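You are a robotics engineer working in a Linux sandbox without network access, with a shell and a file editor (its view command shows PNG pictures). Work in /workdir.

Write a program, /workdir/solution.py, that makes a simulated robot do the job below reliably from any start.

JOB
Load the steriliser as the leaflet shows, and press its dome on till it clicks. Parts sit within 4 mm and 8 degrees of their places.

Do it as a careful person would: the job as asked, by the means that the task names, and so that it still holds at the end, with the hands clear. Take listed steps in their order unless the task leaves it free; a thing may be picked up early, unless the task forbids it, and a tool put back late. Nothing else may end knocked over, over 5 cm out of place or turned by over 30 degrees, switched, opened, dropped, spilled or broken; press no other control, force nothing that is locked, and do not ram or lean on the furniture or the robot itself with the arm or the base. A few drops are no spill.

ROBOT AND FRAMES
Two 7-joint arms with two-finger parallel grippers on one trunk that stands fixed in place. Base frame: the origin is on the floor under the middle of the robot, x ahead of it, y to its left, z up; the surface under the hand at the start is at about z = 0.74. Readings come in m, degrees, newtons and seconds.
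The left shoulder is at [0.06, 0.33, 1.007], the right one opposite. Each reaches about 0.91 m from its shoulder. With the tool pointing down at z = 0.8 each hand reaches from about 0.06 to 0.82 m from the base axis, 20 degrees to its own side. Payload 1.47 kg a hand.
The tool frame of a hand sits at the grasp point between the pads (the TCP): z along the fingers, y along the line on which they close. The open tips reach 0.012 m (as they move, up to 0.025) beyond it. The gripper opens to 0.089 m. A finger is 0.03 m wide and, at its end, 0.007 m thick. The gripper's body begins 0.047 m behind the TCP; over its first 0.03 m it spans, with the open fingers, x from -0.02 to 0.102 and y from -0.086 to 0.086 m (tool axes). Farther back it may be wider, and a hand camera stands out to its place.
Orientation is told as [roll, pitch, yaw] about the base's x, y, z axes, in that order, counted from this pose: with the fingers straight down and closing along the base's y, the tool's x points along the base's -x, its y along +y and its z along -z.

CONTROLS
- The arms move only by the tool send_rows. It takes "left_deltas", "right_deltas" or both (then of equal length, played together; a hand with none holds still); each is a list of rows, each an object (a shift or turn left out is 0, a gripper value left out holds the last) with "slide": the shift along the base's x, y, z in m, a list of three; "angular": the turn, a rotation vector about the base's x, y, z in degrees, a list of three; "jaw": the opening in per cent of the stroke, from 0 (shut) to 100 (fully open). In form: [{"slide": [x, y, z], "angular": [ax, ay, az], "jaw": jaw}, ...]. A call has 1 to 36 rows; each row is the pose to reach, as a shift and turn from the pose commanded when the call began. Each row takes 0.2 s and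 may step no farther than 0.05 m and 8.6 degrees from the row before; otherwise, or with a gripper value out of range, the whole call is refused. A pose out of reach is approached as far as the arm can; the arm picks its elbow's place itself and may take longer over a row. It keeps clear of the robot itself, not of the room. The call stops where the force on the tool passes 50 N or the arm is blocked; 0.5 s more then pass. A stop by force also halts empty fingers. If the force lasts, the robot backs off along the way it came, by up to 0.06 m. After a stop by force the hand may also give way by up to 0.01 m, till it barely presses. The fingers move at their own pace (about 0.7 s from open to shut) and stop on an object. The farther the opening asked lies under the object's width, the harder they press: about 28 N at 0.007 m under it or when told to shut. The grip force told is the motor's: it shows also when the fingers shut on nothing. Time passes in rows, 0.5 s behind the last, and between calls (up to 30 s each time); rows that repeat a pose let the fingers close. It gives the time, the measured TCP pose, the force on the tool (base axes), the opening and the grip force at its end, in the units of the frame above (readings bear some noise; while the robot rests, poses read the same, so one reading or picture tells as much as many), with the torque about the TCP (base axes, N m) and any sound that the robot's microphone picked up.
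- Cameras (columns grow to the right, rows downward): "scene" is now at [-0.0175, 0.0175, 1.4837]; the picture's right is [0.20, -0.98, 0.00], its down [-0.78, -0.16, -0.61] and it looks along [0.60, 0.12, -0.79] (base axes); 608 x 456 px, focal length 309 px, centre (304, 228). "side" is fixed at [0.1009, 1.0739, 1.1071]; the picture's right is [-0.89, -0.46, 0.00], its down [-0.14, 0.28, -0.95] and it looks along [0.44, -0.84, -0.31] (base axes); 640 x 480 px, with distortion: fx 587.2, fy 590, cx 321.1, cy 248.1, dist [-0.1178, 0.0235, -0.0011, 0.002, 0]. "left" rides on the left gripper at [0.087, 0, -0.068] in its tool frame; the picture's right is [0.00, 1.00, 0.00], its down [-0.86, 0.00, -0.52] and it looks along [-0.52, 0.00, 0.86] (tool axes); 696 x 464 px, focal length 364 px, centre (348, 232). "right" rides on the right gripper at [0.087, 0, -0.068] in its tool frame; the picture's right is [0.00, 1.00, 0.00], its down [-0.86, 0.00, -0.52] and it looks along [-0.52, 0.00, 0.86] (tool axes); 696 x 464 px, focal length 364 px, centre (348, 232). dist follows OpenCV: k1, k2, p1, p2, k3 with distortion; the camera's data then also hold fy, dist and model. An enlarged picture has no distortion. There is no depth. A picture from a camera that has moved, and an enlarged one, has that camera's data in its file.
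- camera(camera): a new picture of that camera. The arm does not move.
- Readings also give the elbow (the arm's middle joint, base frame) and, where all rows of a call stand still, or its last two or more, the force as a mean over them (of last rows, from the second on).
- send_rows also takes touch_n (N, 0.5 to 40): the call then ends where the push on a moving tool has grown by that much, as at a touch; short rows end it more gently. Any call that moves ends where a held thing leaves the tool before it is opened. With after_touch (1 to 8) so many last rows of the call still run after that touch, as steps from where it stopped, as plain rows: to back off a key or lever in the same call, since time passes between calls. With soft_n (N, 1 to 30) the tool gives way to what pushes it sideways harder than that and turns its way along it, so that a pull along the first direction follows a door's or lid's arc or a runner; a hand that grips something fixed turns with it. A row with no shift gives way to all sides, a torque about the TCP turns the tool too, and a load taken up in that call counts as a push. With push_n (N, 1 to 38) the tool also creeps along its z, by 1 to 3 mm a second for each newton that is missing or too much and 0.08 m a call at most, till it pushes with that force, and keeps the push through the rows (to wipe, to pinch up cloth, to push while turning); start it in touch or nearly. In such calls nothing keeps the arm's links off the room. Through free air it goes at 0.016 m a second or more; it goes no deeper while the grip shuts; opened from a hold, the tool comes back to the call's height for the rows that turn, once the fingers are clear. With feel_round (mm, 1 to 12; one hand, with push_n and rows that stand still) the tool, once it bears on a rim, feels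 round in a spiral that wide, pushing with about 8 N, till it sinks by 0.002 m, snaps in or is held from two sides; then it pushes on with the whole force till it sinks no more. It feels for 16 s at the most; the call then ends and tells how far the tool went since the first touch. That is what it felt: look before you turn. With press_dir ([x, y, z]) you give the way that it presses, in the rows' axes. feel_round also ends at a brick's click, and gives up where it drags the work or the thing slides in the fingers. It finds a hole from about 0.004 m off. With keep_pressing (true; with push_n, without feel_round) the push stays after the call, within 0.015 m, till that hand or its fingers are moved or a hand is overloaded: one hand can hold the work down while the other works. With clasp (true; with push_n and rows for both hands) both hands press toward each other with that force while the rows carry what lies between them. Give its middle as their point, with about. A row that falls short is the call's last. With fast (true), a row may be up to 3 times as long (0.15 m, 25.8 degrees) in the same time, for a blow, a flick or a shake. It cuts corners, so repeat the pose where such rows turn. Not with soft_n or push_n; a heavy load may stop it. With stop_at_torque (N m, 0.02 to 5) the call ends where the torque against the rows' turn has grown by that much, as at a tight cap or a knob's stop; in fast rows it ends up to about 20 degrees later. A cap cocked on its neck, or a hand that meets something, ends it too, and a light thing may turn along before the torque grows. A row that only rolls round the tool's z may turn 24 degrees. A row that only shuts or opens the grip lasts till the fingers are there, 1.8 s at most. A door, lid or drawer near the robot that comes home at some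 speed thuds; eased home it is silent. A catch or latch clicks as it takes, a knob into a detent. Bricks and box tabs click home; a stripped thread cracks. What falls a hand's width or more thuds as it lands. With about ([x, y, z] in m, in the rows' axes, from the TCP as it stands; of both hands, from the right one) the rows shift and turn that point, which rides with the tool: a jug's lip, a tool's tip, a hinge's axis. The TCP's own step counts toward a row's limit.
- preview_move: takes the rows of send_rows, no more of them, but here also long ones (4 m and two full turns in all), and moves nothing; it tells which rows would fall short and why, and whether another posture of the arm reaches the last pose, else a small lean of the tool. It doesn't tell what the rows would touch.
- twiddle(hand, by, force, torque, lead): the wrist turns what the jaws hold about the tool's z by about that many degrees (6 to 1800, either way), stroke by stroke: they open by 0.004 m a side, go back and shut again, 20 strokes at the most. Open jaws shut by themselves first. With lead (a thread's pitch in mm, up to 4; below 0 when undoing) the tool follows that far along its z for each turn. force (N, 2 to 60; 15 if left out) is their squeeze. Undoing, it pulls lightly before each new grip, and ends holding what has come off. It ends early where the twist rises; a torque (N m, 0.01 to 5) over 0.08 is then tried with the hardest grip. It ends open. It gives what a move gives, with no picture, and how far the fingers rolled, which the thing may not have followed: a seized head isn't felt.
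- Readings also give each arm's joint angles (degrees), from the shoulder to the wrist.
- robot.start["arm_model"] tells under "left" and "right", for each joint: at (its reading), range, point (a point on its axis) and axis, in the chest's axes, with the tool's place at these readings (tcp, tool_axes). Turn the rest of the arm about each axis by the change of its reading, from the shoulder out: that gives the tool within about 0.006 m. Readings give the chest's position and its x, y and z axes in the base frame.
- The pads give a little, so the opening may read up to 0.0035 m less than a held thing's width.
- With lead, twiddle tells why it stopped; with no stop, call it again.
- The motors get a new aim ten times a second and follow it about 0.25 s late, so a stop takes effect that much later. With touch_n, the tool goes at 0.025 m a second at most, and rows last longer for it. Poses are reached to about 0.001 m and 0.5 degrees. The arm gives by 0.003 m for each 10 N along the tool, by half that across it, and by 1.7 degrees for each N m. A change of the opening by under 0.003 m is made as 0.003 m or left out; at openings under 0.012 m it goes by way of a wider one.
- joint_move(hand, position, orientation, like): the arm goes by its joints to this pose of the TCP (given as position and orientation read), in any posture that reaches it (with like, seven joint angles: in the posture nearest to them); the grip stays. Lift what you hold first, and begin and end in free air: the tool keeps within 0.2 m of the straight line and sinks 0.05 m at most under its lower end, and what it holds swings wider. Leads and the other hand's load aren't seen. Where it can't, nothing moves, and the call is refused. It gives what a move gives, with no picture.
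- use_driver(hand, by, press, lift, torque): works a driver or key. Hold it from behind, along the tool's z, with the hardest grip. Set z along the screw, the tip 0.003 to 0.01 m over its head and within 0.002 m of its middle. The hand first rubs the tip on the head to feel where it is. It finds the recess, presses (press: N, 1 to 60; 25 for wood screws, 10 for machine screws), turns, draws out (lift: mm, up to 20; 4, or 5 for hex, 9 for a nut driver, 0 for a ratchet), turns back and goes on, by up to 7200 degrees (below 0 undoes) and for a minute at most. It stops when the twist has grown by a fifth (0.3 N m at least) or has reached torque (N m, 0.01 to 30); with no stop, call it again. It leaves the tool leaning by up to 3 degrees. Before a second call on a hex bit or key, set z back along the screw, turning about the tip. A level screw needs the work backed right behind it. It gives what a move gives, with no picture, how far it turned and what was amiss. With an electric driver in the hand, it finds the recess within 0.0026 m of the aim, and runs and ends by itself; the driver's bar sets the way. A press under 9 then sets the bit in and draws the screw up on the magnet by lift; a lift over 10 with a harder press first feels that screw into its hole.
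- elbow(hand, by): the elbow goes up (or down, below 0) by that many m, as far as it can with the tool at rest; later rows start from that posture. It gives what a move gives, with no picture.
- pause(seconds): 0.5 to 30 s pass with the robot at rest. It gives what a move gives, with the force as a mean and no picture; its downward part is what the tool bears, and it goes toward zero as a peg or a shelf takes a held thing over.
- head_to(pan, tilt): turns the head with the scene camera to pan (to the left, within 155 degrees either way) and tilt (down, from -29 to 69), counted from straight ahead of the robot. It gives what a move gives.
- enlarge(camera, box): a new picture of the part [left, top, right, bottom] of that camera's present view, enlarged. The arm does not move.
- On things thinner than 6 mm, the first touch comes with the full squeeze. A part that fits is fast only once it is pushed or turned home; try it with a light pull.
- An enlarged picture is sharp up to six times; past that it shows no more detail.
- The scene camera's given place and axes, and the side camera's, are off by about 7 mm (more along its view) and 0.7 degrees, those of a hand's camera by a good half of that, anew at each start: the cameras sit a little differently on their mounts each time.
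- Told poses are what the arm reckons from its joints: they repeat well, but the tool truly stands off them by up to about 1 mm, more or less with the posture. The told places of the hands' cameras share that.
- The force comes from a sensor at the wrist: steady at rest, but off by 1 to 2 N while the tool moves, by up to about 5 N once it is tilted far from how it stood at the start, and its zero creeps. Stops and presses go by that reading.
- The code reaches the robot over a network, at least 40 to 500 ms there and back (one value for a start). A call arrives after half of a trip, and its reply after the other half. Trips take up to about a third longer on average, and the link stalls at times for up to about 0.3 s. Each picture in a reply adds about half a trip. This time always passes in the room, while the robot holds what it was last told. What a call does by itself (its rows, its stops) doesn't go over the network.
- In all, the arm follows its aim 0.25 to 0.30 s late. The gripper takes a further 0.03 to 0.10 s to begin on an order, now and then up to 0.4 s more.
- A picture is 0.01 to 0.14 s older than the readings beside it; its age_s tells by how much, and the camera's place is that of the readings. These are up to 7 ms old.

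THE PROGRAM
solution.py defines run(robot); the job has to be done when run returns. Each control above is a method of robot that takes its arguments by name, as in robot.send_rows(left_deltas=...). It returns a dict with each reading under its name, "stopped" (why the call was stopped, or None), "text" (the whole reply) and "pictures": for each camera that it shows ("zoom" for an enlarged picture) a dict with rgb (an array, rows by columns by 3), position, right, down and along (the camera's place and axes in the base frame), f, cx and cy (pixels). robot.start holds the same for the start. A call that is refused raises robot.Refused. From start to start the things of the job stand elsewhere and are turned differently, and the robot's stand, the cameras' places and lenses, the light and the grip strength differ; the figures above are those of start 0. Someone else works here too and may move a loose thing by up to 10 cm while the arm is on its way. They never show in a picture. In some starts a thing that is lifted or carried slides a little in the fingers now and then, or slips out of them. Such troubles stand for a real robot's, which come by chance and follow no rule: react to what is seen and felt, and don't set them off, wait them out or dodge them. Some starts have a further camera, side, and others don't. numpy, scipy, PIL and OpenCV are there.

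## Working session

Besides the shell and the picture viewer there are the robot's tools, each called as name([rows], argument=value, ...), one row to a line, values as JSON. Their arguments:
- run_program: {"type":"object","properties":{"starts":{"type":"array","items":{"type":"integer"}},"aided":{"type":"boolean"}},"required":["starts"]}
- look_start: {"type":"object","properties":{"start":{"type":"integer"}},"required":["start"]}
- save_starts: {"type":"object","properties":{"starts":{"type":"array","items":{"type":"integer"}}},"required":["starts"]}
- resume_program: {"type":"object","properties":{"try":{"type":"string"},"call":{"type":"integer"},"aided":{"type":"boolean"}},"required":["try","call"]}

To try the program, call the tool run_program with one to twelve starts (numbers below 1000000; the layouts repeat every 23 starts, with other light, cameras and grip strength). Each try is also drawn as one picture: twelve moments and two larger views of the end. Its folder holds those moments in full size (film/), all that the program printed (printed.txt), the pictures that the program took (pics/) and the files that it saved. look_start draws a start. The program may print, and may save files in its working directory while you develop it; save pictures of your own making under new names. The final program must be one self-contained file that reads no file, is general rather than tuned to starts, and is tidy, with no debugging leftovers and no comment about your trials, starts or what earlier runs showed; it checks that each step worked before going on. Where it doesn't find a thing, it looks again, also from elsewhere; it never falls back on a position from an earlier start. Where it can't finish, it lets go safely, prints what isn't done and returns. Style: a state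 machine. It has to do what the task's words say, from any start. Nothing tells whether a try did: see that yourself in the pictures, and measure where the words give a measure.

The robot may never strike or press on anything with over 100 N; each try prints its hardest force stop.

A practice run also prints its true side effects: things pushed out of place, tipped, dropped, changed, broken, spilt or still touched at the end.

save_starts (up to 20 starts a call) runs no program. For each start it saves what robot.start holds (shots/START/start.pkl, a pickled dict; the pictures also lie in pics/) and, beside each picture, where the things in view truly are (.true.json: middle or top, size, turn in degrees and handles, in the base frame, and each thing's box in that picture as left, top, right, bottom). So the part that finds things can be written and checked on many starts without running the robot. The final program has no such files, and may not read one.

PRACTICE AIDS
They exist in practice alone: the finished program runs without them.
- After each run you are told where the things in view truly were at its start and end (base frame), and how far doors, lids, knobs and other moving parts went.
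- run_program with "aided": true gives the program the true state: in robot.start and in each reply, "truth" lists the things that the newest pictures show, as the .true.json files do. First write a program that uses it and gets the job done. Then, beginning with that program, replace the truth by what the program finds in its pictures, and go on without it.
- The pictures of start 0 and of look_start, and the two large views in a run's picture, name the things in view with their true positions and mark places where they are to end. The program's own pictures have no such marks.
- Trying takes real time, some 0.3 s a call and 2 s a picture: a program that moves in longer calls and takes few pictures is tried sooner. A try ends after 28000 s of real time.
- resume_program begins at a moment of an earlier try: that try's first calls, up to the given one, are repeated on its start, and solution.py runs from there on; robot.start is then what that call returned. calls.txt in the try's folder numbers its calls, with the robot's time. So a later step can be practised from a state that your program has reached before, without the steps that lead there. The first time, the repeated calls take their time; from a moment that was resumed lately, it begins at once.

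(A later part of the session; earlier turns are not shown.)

run_program(starts=[104,105,106,107,108,109,110,111,112,113,114,115])

```text
start 104: the program ran to its end; ended at 677 s after 408 calls; force stops 0; side effects: none; picture: runs/037_start104/film.png
truly, at the start (base frame, m): steriliser base middle [0.671, 0.166, 0.761], turned -164.0 degrees; peg rack middle [0.741, 0.501, 0.779], turned -173.0 degrees; upturned bottle middle [0.522, 0.639, 0.796], turned -51.0 degrees; bottle collar middle [0.464, 0.073, 0.75], turned 139.0 degrees; latex teat middle [0.42, -0.153, 0.759], turned 90.0 degrees; upturned bottle middle [0.426, 0.606, 0.796], turned 20.0 degrees; bottle collar middle [0.477, -0.281, 0.75], turned 137.0 degrees; latex teat middle [0.475, -0.006, 0.759], turned 174.0 degrees; upturned bottle middle [0.475, 0.346, 0.806], turned -40.0 degrees; bottle collar middle [0.475, -0.163, 0.75], turned 93.0 degrees; latex teat middle [0.492, -0.076, 0.759], turned -3.0 degrees; soother middle [0.548, 0.272, 0.76], turned 68.0 degrees; soother middle [0.404, 0.15, 0.763], turned 105.0 degrees; steriliser dome middle [0.693, -0.146, 0.819], turned -79.0 degrees; draining board middle [0.475, 0.35, 0.76], turned -90.0 degrees
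truly, at the end (base frame, m): steriliser base middle [0.671, 0.166, 0.761], turned -164.0 degrees; peg rack middle [0.673, 0.166, 0.797], turned 163.0 degrees; upturned bottle middle [0.741, 0.145, 0.818], turned -106.0 degrees; bottle collar middle [0.706, 0.103, 0.772], turned 66.0 degrees; latex teat middle [0.611, 0.133, 0.801], turned 122.0 degrees; upturned bottle middle [0.607, 0.187, 0.818], turned -34.0 degrees; bottle collar middle [0.611, 0.132, 0.772], turned -89.0 degrees; latex teat middle [0.706, 0.103, 0.801], turned -172.0 degrees; upturned bottle middle [0.653, 0.099, 0.818], turned -48.0 degrees; bottle collar middle [0.694, 0.233, 0.772], turned 83.0 degrees; latex teat middle [0.694, 0.233, 0.801], turned -13.0 degrees; soother middle [0.641, 0.228, 0.788], turned 43.0 degrees; soother middle [0.735, 0.198, 0.788], turned 120.0 degrees; steriliser dome middle [0.671, 0.166, 0.849], turned -74.0 degrees; draining board middle [0.475, 0.35, 0.76], turned -90.0 degrees
Done: the steriliser is loaded and its dome has clicked.

start 105: the program ran to its end; ended at 796 s after 428 calls; force stops 0; side effects: none; picture: runs/037_start105/film.png
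truly, at the start (base frame, m): steriliser base middle [0.699, 0.109, 0.761], turned -97.0 degrees; peg rack middle [0.739, 0.536, 0.779], turned 147.0 degrees; upturned bottle middle [0.478, 0.551, 0.796], turned 18.0 degrees; bottle collar middle [0.51, -0.002, 0.75], turned -79.0 degrees; latex teat middle [0.492, -0.172, 0.759], turned -51.0 degrees; upturned bottle middle [0.475, 0.295, 0.806], turned -174.0 degrees; bottle collar middle [0.445, -0.073, 0.75], turned -160.0 degrees; latex teat middle [0.481, -0.306, 0.759], turned -149.0 degrees; upturned bottle middle [0.582, 0.333, 0.796], turned -119.0 degrees; bottle collar middle [0.603, -0.353, 0.75], turned -82.0 degrees; latex teat middle [0.405, -0.217, 0.759], turned -178.0 degrees; soother middle [0.4, 0.362, 0.763], turned 175.0 degrees; soother middle [0.478, 0.083, 0.754], turned 29.0 degrees; steriliser dome middle [0.676, -0.15, 0.819], turned -89.0 degrees; draining board middle [0.475, 0.3, 0.76], turned -90.0 degrees
truly, at the end (base frame, m): steriliser base middle [0.699, 0.109, 0.761], turned -97.0 degrees; peg rack middle [0.7, 0.109, 0.797], turned 110.0 degrees; upturned bottle middle [0.635, 0.085, 0.818], turned -24.0 degrees; bottle collar middle [0.67, 0.045, 0.772], turned -16.0 degrees; latex teat middle [0.766, 0.134, 0.801], turned -46.0 degrees; upturned bottle middle [0.677, 0.175, 0.818], turned 163.0 degrees; bottle collar middle [0.766, 0.133, 0.772], turned -144.0 degrees; latex teat middle [0.637, 0.138, 0.801], turned -143.0 degrees; upturned bottle middle [0.724, 0.043, 0.818], turned -117.0 degrees; bottle collar middle [0.637, 0.139, 0.772], turned -11.0 degrees; latex teat middle [0.67, 0.045, 0.801], turned -43.0 degrees; soother middle [0.73, 0.172, 0.788],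 turned 151.0 degrees; soother middle [0.764, 0.079, 0.788], turned 116.0 degrees; steriliser dome middle [0.699, 0.109, 0.849], turned -87.0 degrees; draining board middle [0.475, 0.3, 0.76], turned -90.0 degrees
grasp interrupted: the fingers did not close on the part
Done: the steriliser is loaded and its dome has clicked.

start 106: the program ran to its end; ended at 686 s after 431 calls; force stops 0; side effects: none; picture: runs/037_start106/film.png
truly, at the start (base frame, m): steriliser base middle [0.669, 0.086, 0.761], turned 86.0 degrees; peg rack middle [0.681, 0.374, 0.779], turned -80.0 degrees; upturned bottle middle [0.444, 0.544, 0.796], turned -134.0 degrees; bottle collar middle [0.483, 0.012, 0.75], turned 81.0 degrees; latex teat middle [0.43, -0.186, 0.759], turned 170.0 degrees; upturned bottle middle [0.367, 0.391, 0.796], turned -166.0 degrees; bottle collar middle [0.384, -0.015, 0.75], turned -73.0 degrees; latex teat middle [0.519, -0.329, 0.759], turned 123.0 degrees; upturned bottle middle [0.427, 0.238, 0.806], turned -176.0 degrees; bottle collar middle [0.396, -0.102, 0.75], turned -106.0 degrees; latex teat middle [0.443, -0.288, 0.759], turned 41.0 degrees; soother middle [0.357, 0.11, 0.763], turned 175.0 degrees; soother middle [0.479, 0.134, 0.772], turned 133.0 degrees; steriliser dome middle [0.632, -0.173, 0.819], turned -90.0 degrees; draining board middle [0.449, 0.275, 0.76], turned -88.0 degrees
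truly, at the end (base frame, m): steriliser base middle [0.669, 0.086, 0.761], turned 86.0 degrees; peg rack middle [0.668, 0.085, 0.797], turned -95.0 degrees; upturned bottle middle [0.739, 0.078, 0.818], turned 137.0 degrees; bottle collar middle [0.599, 0.091, 0.772], turned 122.0 degrees; latex teat middle [0.723, 0.129, 0.801], turned -178.0 degrees; upturned bottle middle [0.663, 0.014, 0.818], turned 104.0 degrees; bottle collar middle [0.723, 0.129, 0.772], turned 14.0 degrees; latex teat middle [0.599, 0.091, 0.801], turned -141.0 degrees; upturned bottle middle [0.676, 0.153, 0.818], turned 176.0 degrees; bottle collar middle [0.714, 0.031, 0.772], turned -55.0 degrees; latex teat middle [0.714, 0.03, 0.801], turned 53.0 degrees; soother middle [0.615, 0.04, 0.788], turned -164.0 degrees; soother middle [0.624, 0.138, 0.788], turned 146.0 degrees; steriliser dome middle [0.669, 0.086, 0.849], turned -74.0 degrees; draining board middle [0.449, 0.275, 0.76], turned -88.0 degrees
Done: the steriliser is loaded and its dome has clicked.

start 107: the program ran to its end; ended at 636 s after 382 calls; force stops 0; side effects: none; picture: runs/037_start107/film.png
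truly, at the start (base frame, m): steriliser base middle [0.669, 0.214, 0.761], turned -88.0 degrees; peg rack middle [0.693, 0.486, 0.779], turned -90.0 degrees; upturned bottle middle [0.51, 0.655, 0.796], turned 3.0 degrees; bottle collar middle [0.452, -0.005, 0.75], turned 113.0 degrees; latex teat middle [0.534, 0.009, 0.759], turned 89.0 degrees; upturned bottle middle [0.382, 0.561, 0.796], turned -27.0 degrees; bottle collar middle [0.431, -0.078, 0.75], turned -27.0 degrees; latex teat middle [0.518, -0.266, 0.759], turned 50.0 degrees; upturned bottle middle [0.564, 0.352, 0.765], turned 87.0 degrees; bottle collar middle [0.54, -0.17, 0.75], turned -88.0 degrees; latex teat middle [0.467, -0.184, 0.759], turned 94.0 degrees; soother middle [0.457, 0.265, 0.764], turned -174.0 degrees; soother middle [0.404, 0.216, 0.763], turned -93.0 degrees; steriliser dome middle [0.712, -0.096, 0.819], turned -11.0 degrees; draining board middle [0.475, 0.4, 0.76], turned -90.0 degrees
truly, at the end (base frame, m): steriliser base middle [0.669, 0.213, 0.761], turned -88.0 degrees; peg rack middle [0.67, 0.213, 0.797], turned -120.0 degrees; upturned bottle middle [0.73, 0.179, 0.818], turned -42.0 degrees; bottle collar middle [0.688, 0.145, 0.772], turned 113.0 degrees; latex teat middle [0.738, 0.232, 0.801], turned 119.0 degrees; upturned bottle middle [0.706, 0.274, 0.818], turned -84.0 degrees; bottle collar middle [0.61, 0.248, 0.772], turned 36.0 degrees; latex teat middle [0.61, 0.248, 0.801], turned 41.0 degrees; upturned bottle middle [0.634, 0.152, 0.818], turned -137.0 degrees; bottle collar middle [0.738, 0.231, 0.772], turned -10.0 degrees; latex teat middle [0.689, 0.147, 0.801], turned 92.0 degrees; soother middle [0.602, 0.195, 0.788], turned 148.0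 degrees; soother middle [0.652, 0.281, 0.788], turned -77.0 degrees; steriliser dome middle [0.669, 0.213, 0.849], turned -9.0 degrees; draining board middle [0.475, 0.4, 0.76], turned -90.0 degrees
Done: the steriliser is loaded and its dome has clicked.

start 108: the program ran to its end; ended at 908 s after 474 calls; force stops 0; side effects: none; picture: runs/037_start108/film.png
truly, at the start (base frame, m): steriliser base middle [0.749, 0.09, 0.761], turned -175.0 degrees; peg rack middle [0.763, 0.411, 0.779], turned -67.0 degrees; upturned bottle middle [0.547, 0.555, 0.796], turned -10.0 degrees; bottle collar middle [0.561, -0.014, 0.75], turned -155.0 degrees; latex teat middle [0.559, -0.25, 0.759], turned 31.0 degrees; upturned bottle middle [0.644, 0.321, 0.764], turned -90.0 degrees; bottle collar middle [0.541, -0.149, 0.75], turned 107.0 degrees; latex teat middle [0.574, -0.356, 0.759], turned -120.0 degrees; upturned bottle middle [0.463, 0.533, 0.796], turned -169.0 degrees; bottle collar middle [0.471, -0.194, 0.75], turned -166.0 degrees; latex teat middle [0.461, -0.431, 0.759], turned 151.0 degrees; soother middle [0.466, 0.131, 0.763], turned 11.0 degrees; soother middle [0.451, 0.245, 0.763], turned 44.0 degrees; steriliser dome middle [0.764, -0.185, 0.819], turned -82.0 degrees; draining board middle [0.525, 0.3, 0.76], turned -90.0 degrees
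truly, at the end (base frame, m): steriliser base middle [0.749, 0.09, 0.761], turned -175.0 degrees; peg rack middle [0.751, 0.09, 0.797], turned -96.0 degrees; upturned bottle middle [0.821, 0.083, 0.818], turned -109.0 degrees; bottle collar middle [0.681, 0.097, 0.772], turned -126.0 degrees; latex teat middle [0.805, 0.134, 0.801], turned 25.0 degrees; upturned bottle middle [0.743, 0.021, 0.818], turned -25.0 degrees; bottle collar middle [0.804, 0.134, 0.772], turned -151.0 degrees; latex teat middle [0.795, 0.036, 0.801], turned 172.0 degrees; upturned bottle middle [0.758, 0.159, 0.818], turned 149.0 degrees; bottle collar middle [0.796, 0.036, 0.772], turned -118.0 degrees; latex teat middle [0.681, 0.097, 0.801], turned 144.0 degrees; soother middle [0.697, 0.045, 0.788], turned 12.0 degrees; soother middle [0.707, 0.143, 0.788], turned 43.0 degrees; steriliser dome middle [0.749, 0.09, 0.849], turned -54.0 degrees; draining board middle [0.525, 0.3, 0.76], turned -90.0 degrees
grasp interrupted: the fingers did not close on the part
Done: the steriliser is loaded and its dome has clicked.

start 109: the program ran to its end; ended at 795 s after 442 calls; force stops 0; side effects: none; picture: runs/037_start109/film.png
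truly, at the start (base frame, m): steriliser base middle [0.717, 0.032, 0.761], turned -79.0 degrees; peg rack middle [0.762, 0.337, 0.779], turned 86.0 degrees; upturned bottle middle [0.567, 0.54, 0.796], turned -8.0 degrees; bottle collar middle [0.512, -0.016, 0.75], turned -74.0 degrees; latex teat middle [0.476, -0.25, 0.759], turned -62.0 degrees; upturned bottle middle [0.638, 0.519, 0.796], turned 92.0 degrees; bottle collar middle [0.497, -0.122, 0.75], turned 9.0 degrees; latex teat middle [0.579, -0.165, 0.759], turned -4.0 degrees; upturned bottle middle [0.462, 0.355, 0.796], turned -131.0 degrees; bottle collar middle [0.572, -0.364, 0.75], turned 28.0 degrees; latex teat middle [0.555, -0.462, 0.759], turned -60.0 degrees; soother middle [0.472, 0.169, 0.754], turned 80.0 degrees; soother middle [0.485, 0.093, 0.763], turned 122.0 degrees; steriliser dome middle [0.759, -0.271, 0.819], turned -169.0 degrees; draining board middle [0.525, 0.25, 0.76], turned -90.0 degrees
truly, at the end (base frame, m): steriliser base middle [0.717, 0.032, 0.761], turned -79.0 degrees; peg rack middle [0.718, 0.032, 0.797], turned 62.0 degrees; upturned bottle middle [0.686, -0.031, 0.818], turned -36.0 degrees; bottle collar middle [0.698, 0.099, 0.772], turned -53.0 degrees; latex teat middle [0.78, -0.002, 0.801], turned -44.0 degrees; upturned bottle middle [0.752, 0.094, 0.818], turned 64.0 degrees; bottle collar middle [0.78, -0.002, 0.772], turned -11.0 degrees; latex teat middle [0.699, 0.099, 0.801], turned 78.0 degrees; upturned bottle middle [0.658, 0.064, 0.818], turned -170.0 degrees; bottle collar middle [0.651, 0.012, 0.772], turned 108.0 degrees; latex teat middle [0.651, 0.011, 0.801], turned 17.0 degrees; soother middle [0.785, 0.052, 0.788], turned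 -35.0 degrees; soother middle [0.738, -0.035, 0.788], turned 145.0 degrees; steriliser dome middle [0.717, 0.032, 0.849], turned -136.0 degrees
grasp interrupted: the fingers did not close on the part
Done: the steriliser is loaded and its dome has clicked.

start 110: the program ran to its end; ended at 829 s after 425 calls; force stops 0; side effects: none; picture: runs/037_start110/film.png
truly, at the start (base frame, m): steriliser base middle [0.589, 0.003, 0.761], turned -90.0 degrees; peg rack middle [0.653, 0.311, 0.779], turned -27.0 degrees; upturned bottle middle [0.348, 0.109, 0.796], turned -125.0 degrees; bottle collar middle [0.351, -0.359, 0.75], turned 126.0 degrees; latex teat middle [0.413, -0.235, 0.759], turned 129.0 degrees; upturned bottle middle [0.402, 0.251, 0.806], turned 118.0 degrees; bottle collar middle [0.492, -0.333, 0.75], turned -178.0 degrees; latex teat middle [0.433, -0.099, 0.759], turned 81.0 degrees; upturned bottle middle [0.449, 0.431, 0.796], turned -69.0 degrees; bottle collar middle [0.57, -0.463, 0.75], turned 12.0 degrees; latex teat middle [0.396, -0.45, 0.759], turned -4.0 degrees; soother middle [0.425, 0.114, 0.776], turned -90.0 degrees; soother middle [0.352, -0.053, 0.763], turned -90.0 degrees; steriliser dome middle [0.671, -0.275, 0.819], turned -104.0 degrees; draining board middle [0.425, 0.2, 0.76], turned -90.0 degrees
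truly, at the end (base frame, m): steriliser base middle [0.589, 0.003, 0.761], turned -90.0 degrees; peg rack middle [0.591, 0.003, 0.797], turned -55.0 degrees; upturned bottle middle [0.632, -0.053, 0.818], turned -155.0 degrees; bottle collar middle [0.534, -0.037, 0.772], turned -149.0 degrees; latex teat middle [0.602, 0.073, 0.801], turned 142.0 degrees; upturned bottle middle [0.649, 0.043, 0.818], turned 107.0 degrees; bottle collar middle [0.603, 0.072, 0.772], turned -31.0 degrees; latex teat middle [0.66, -0.008, 0.801], turned 71.0 degrees; upturned bottle middle [0.551, 0.06, 0.818], turned -113.0 degrees; bottle collar middle [0.661, -0.007, 0.772], turned 10.0 degrees; latex teat middle [0.533, -0.037, 0.801], turned 52.0 degrees; soother middle [0.579, -0.066, 0.788], turned -105.0 degrees; soother middle [0.522, 0.015, 0.788], turned -71.0 degrees; steriliser dome middle [0.589, 0.003, 0.849], turned -86.0 degrees
Done: the steriliser is loaded and its dome has clicked.

start 111: the program ran to its end; ended at 745 s after 433 calls; force stops 0; side effects: none; picture: runs/037_start111/film.png
truly, at the start (base frame, m): steriliser base middle [0.607, 0.04, 0.761], turned -93.0 degrees; peg rack middle [0.595, 0.292, 0.779], turned 93.0 degrees; upturned bottle middle [0.522, 0.471, 0.796], turned -39.0 degrees; bottle collar middle [0.376, -0.026, 0.75], turned 82.0 degrees; latex teat middle [0.456, -0.251, 0.759], turned 126.0 degrees; upturned bottle middle [0.359, 0.172, 0.796], turned -94.0 degrees; bottle collar middle [0.432, -0.095, 0.75], turned -130.0 degrees; latex teat middle [0.382, -0.229, 0.759], turned -45.0 degrees; upturned bottle middle [0.425, 0.246, 0.806], turned -40.0 degrees; bottle collar middle [0.627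, -0.389, 0.75], turned 122.0 degrees; latex teat middle [0.392, -0.165, 0.759], turned 57.0 degrees; soother middle [0.356, 0.4, 0.763], turned -158.0 degrees; soother middle [0.396, 0.044, 0.763], turned 47.0 degrees; steriliser dome middle [0.611, -0.212, 0.819], turned -90.0 degrees; draining board middle [0.425, 0.25, 0.76], turned -90.0 degrees
truly, at the end (base frame, m): steriliser base middle [0.607, 0.04, 0.761], turned -93.0 degrees; peg rack middle [0.608, 0.039, 0.797], turned 71.0 degrees; upturned bottle middle [0.544, 0.062, 0.818], turned -82.0 degrees; bottle collar middle [0.579, 0.103, 0.772], turned 61.0 degrees; latex teat middle [0.545, 0.008, 0.801], turned 85.0 degrees; upturned bottle middle [0.585, -0.026, 0.818], turned -130.0 degrees; bottle collar middle [0.674, 0.017, 0.772], turned -137.0 degrees; latex teat middle [0.578, 0.103, 0.801], turned -36.0 degrees; upturned bottle middle [0.632, 0.105, 0.818], turned -43.0 degrees; bottle collar middle [0.546, 0.009, 0.772], turned -148.0 degrees; latex teat middle [0.674, 0.016, 0.801], turned 78.0 degrees; soother middle [0.672, 0.069, 0.788], turned 166.0 degrees; soother middle [0.639, -0.024, 0.788], turned 35.0 degrees; steriliser dome middle [0.607, 0.04, 0.849], turned -66.0 degrees; draining board middle [0.425, 0.251, 0.76], turned -90.0 degrees
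Done: the steriliser is loaded and its dome has clicked.

start 112: the program ran to its end; ended at 786 s after 426 calls; force stops 0; side effects: none; picture: runs/037_start112/film.png
truly, at the start (base frame, m): steriliser base middle [0.607, 0.201, 0.761], turned -90.0 degrees; peg rack middle [0.662, 0.551, 0.779], turned -173.0 degrees; upturned bottle middle [0.417, 0.674, 0.796], turned 165.0 degrees; bottle collar middle [0.441, 0.131, 0.75], turned 39.0 degrees; latex teat middle [0.452, -0.086, 0.759], turned -78.0 degrees; upturned bottle middle [0.68, 0.367, 0.796], turned 165.0 degrees; bottle collar middle [0.407, 0.048, 0.75], turned -67.0 degrees; latex teat middle [0.559, -0.258, 0.759], turned -157.0 degrees; upturned bottle middle [0.514, 0.642, 0.765], turned 119.0 degrees; bottle collar middle [0.377, -0.068, 0.75], turned -163.0 degrees; latex teat middle [0.42, -0.174, 0.759], turned 166.0 degrees; soother middle [0.382, 0.34, 0.759], turned -148.0 degrees; soother middle [0.381, 0.246, 0.759], turned 84.0 degrees; steriliser dome middle [0.631, -0.067, 0.819], turned -179.0 degrees; draining board middle [0.425, 0.4, 0.76], turned -90.0 degrees
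truly, at the end (base frame, m): steriliser base middle [0.607, 0.201, 0.761], turned -90.0 degrees; peg rack middle [0.609, 0.201, 0.797], turned 151.0 degrees; upturned bottle middle [0.576, 0.14, 0.818], turned 98.0 degrees; bottle collar middle [0.628, 0.134, 0.772], turned 35.0 degrees; latex teat middle [0.629, 0.134, 0.801], turned 25.0 degrees; upturned bottle middle [0.671, 0.167, 0.818], turned 156.0 degrees; bottle collar middle [0.643, 0.262, 0.772], turned -1.0 degrees; latex teat middle [0.541, 0.182, 0.801], turned -144.0 degrees; upturned bottle middle [0.548, 0.235, 0.818], turned -11.0 degrees; bottle collar middle [0.542, 0.181, 0.772], turned -147.0 degrees; latex teat middle [0.643, 0.262, 0.801], turned -173.0 degrees; soother middle [0.589, 0.269, 0.788], turned 139.0 degrees; soother middle [0.676, 0.22, 0.788], turned 66.0 degrees; steriliser dome middle [0.607, 0.201, 0.849], turned -152.0 degrees; draining board middle [0.425, 0.4, 0.76], turned -90.0 degrees
Done: the steriliser is loaded and its dome has clicked.

start 113: the program ran to its end; ended at 679 s after 393 calls; force stops 0; side effects: none; picture: runs/037_start113/film.png
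truly, at the start (base frame, m): steriliser base middle [0.704, 0.201, 0.761], turned -86.0 degrees; peg rack middle [0.729, 0.495, 0.779], turned -12.0 degrees; upturned bottle middle [0.438, 0.552, 0.796], turned 63.0 degrees; bottle collar middle [0.492, 0.155, 0.75], turned 30.0 degrees; latex teat middle [0.555, -0.083, 0.759], turned -38.0 degrees; upturned bottle middle [0.581, 0.696, 0.796], turned -37.0 degrees; bottle collar middle [0.512, 0.026, 0.75], turned 173.0 degrees; latex teat middle [0.71, 0.008, 0.759], turned -88.0 degrees; upturned bottle middle [0.503, 0.357, 0.806], turned -142.0 degrees; bottle collar middle [0.475, -0.103, 0.75], turned -83.0 degrees; latex teat middle [0.517, -0.232, 0.759], turned 166.0 degrees; soother middle [0.459, 0.242, 0.763], turned 150.0 degrees; soother middle [0.611, 0.019, 0.763], turned 123.0 degrees; steriliser dome middle [0.797, -0.188, 0.819], turned -100.0 degrees; draining board middle [0.525, 0.4, 0.76], turned -90.0 degrees
truly, at the end (base frame, m): steriliser base middle [0.704, 0.201, 0.761], turned -86.0 degrees; peg rack middle [0.705, 0.202, 0.797], turned -25.0 degrees; upturned bottle middle [0.643, 0.232, 0.818], turned 29.0 degrees; bottle collar middle [0.675, 0.139, 0.772], turned -19.0 degrees; latex teat middle [0.772, 0.227, 0.801], turned -54.0 degrees; upturned bottle middle [0.768, 0.172, 0.818], turned -61.0 degrees; bottle collar middle [0.681, 0.269, 0.772], turned 179.0 degrees; latex teat middle [0.676, 0.139, 0.801], turned -86.0 degrees; upturned bottle middle [0.736, 0.266, 0.818], turned -163.0 degrees; bottle collar middle [0.771, 0.226, 0.772], turned -22.0 degrees; latex teat middle [0.682, 0.269, 0.801], turned -90.0 degrees; soother middle [0.729, 0.136, 0.788],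 turned 143.0 degrees; soother middle [0.64, 0.179, 0.788], turned 135.0 degrees; steriliser dome middle [0.704, 0.201, 0.849], turned -41.0 degrees; draining board middle [0.525, 0.4, 0.76], turned -90.0 degrees
Done: the steriliser is loaded and its dome has clicked.

start 114: the program ran to its end; ended at 715 s after 426 calls; force stops 0; side effects: none; picture: runs/037_start114/film.png
truly, at the start (base frame, m): steriliser base middle [0.713, 0.023, 0.761], turned 176.0 degrees; peg rack middle [0.721, 0.298, 0.779], turned -172.0 degrees; upturned bottle middle [0.381, 0.283, 0.796], turned 61.0 degrees; bottle collar middle [0.497, -0.13, 0.75], turned -131.0 degrees; latex teat middle [0.553, -0.54, 0.759], turned 50.0 degrees; upturned bottle middle [0.543, 0.442, 0.796], turned -63.0 degrees; bottle collar middle [0.419, -0.115, 0.75], turned 41.0 degrees; latex teat middle [0.414, -0.188, 0.759], turned 46.0 degrees; upturned bottle middle [0.407, 0.199, 0.796], turned -177.0 degrees; bottle collar middle [0.474, -0.309, 0.75], turned 154.0 degrees; latex teat middle [0.482, -0.422, 0.759], turned -100.0 degrees; soother middle [0.419, 0.081, 0.763], turned 96.0 degrees; soother middle [0.466, -0.006, 0.759], turned 20.0 degrees; steriliser dome middle [0.693, -0.338, 0.819], turned 144.0 degrees; draining board middle [0.475, 0.2, 0.76], turned -90.0 degrees
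truly, at the end (base frame, m): steriliser base middle [0.713, 0.023, 0.761], turned 176.0 degrees; peg rack middle [0.714, 0.024, 0.797], turned -180.0 degrees; upturned bottle middle [0.716, -0.046, 0.818], turned 16.0 degrees; bottle collar middle [0.714, 0.094, 0.772], turned -122.0 degrees; latex teat middle [0.713, 0.094, 0.801], turned 46.0 degrees; upturned bottle middle [0.786, 0.024, 0.818], turned -44.0 degrees; bottle collar middle [0.665, -0.026, 0.772], turned -39.0 degrees; latex teat middle [0.765, -0.026, 0.801], turned 137.0 degrees; upturned bottle middle [0.645, 0.023, 0.818], turned 178.0 degrees; bottle collar middle [0.764, -0.025, 0.772], turned 155.0 degrees; latex teat middle [0.666, -0.026, 0.801], turned -116.0 degrees; soother middle [0.763, 0.074, 0.788], turned 68.0 degrees; soother middle [0.666, 0.073, 0.788], turned -29.0 degrees; steriliser dome middle [0.713, 0.023, 0.849], turned 173.0 degrees
Done: the steriliser is loaded and its dome has clicked.

start 115: the program ran to its end; ended at 671 s after 404 calls; force stops 0; side effects: none; picture: runs/037_start115/film.png
truly, at the start (base frame, m): steriliser base middle [0.634, 0.176, 0.761], turned 57.0 degrees; peg rack middle [0.652, 0.513, 0.779], turned -158.0 degrees; upturned bottle middle [0.414, 0.637, 0.765], turned -180.0 degrees; bottle collar middle [0.35, 0.238, 0.75], turned 72.0 degrees; latex teat middle [0.459, -0.075, 0.759], turned -162.0 degrees; upturned bottle middle [0.425, 0.428, 0.806], turned -65.0 degrees; bottle collar middle [0.4, 0.033, 0.75], turned 27.0 degrees; latex teat middle [0.366, -0.238, 0.759], turned -18.0 degrees; upturned bottle middle [0.37, 0.337, 0.796], turned -156.0 degrees; bottle collar middle [0.443,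 -0.245, 0.75], turned -83.0 degrees; latex teat middle [0.479, -0.381, 0.759], turned -117.0 degrees; soother middle [0.425, 0.264, 0.776], turned -90.0 degrees; soother middle [0.492, 0.065, 0.754], turned -97.0 degrees; steriliser dome middle [0.646, -0.201, 0.819], turned 85.0 degrees; draining board middle [0.425, 0.35, 0.76], turned -90.0 degrees
truly, at the end (base frame, m): steriliser base middle [0.634, 0.176, 0.761], turned 57.0 degrees; peg rack middle [0.635, 0.175, 0.797], turned 169.0 degrees; upturned bottle middle [0.566, 0.188, 0.818], turned -112.0 degrees; bottle collar middle [0.648, 0.245, 0.772], turned 142.0 degrees; latex teat middle [0.649, 0.244, 0.801], turned -165.0 degrees; upturned bottle middle [0.705, 0.162, 0.818], turned -94.0 degrees; bottle collar middle [0.674, 0.118, 0.772], turned 49.0 degrees; latex teat middle [0.675, 0.118, 0.801], turned 90.0 degrees; upturned bottle middle [0.623, 0.106, 0.818], turned 178.0 degrees; bottle collar middle [0.577, 0.136, 0.772], turned -40.0 degrees; latex teat middle [0.577, 0.137, 0.801], turned -19.0 degrees; soother middle [0.693, 0.215, 0.788], turned -105.0 degrees; soother middle [0.595, 0.233, 0.788], turned -164.0 degrees; steriliser dome middle [0.634, 0.176, 0.849], turned 87.0 degrees; draining board middle [0.425, 0.35, 0.76], turned -90.0 degrees
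Done: the steriliser is loaded and its dome has clicked.
```

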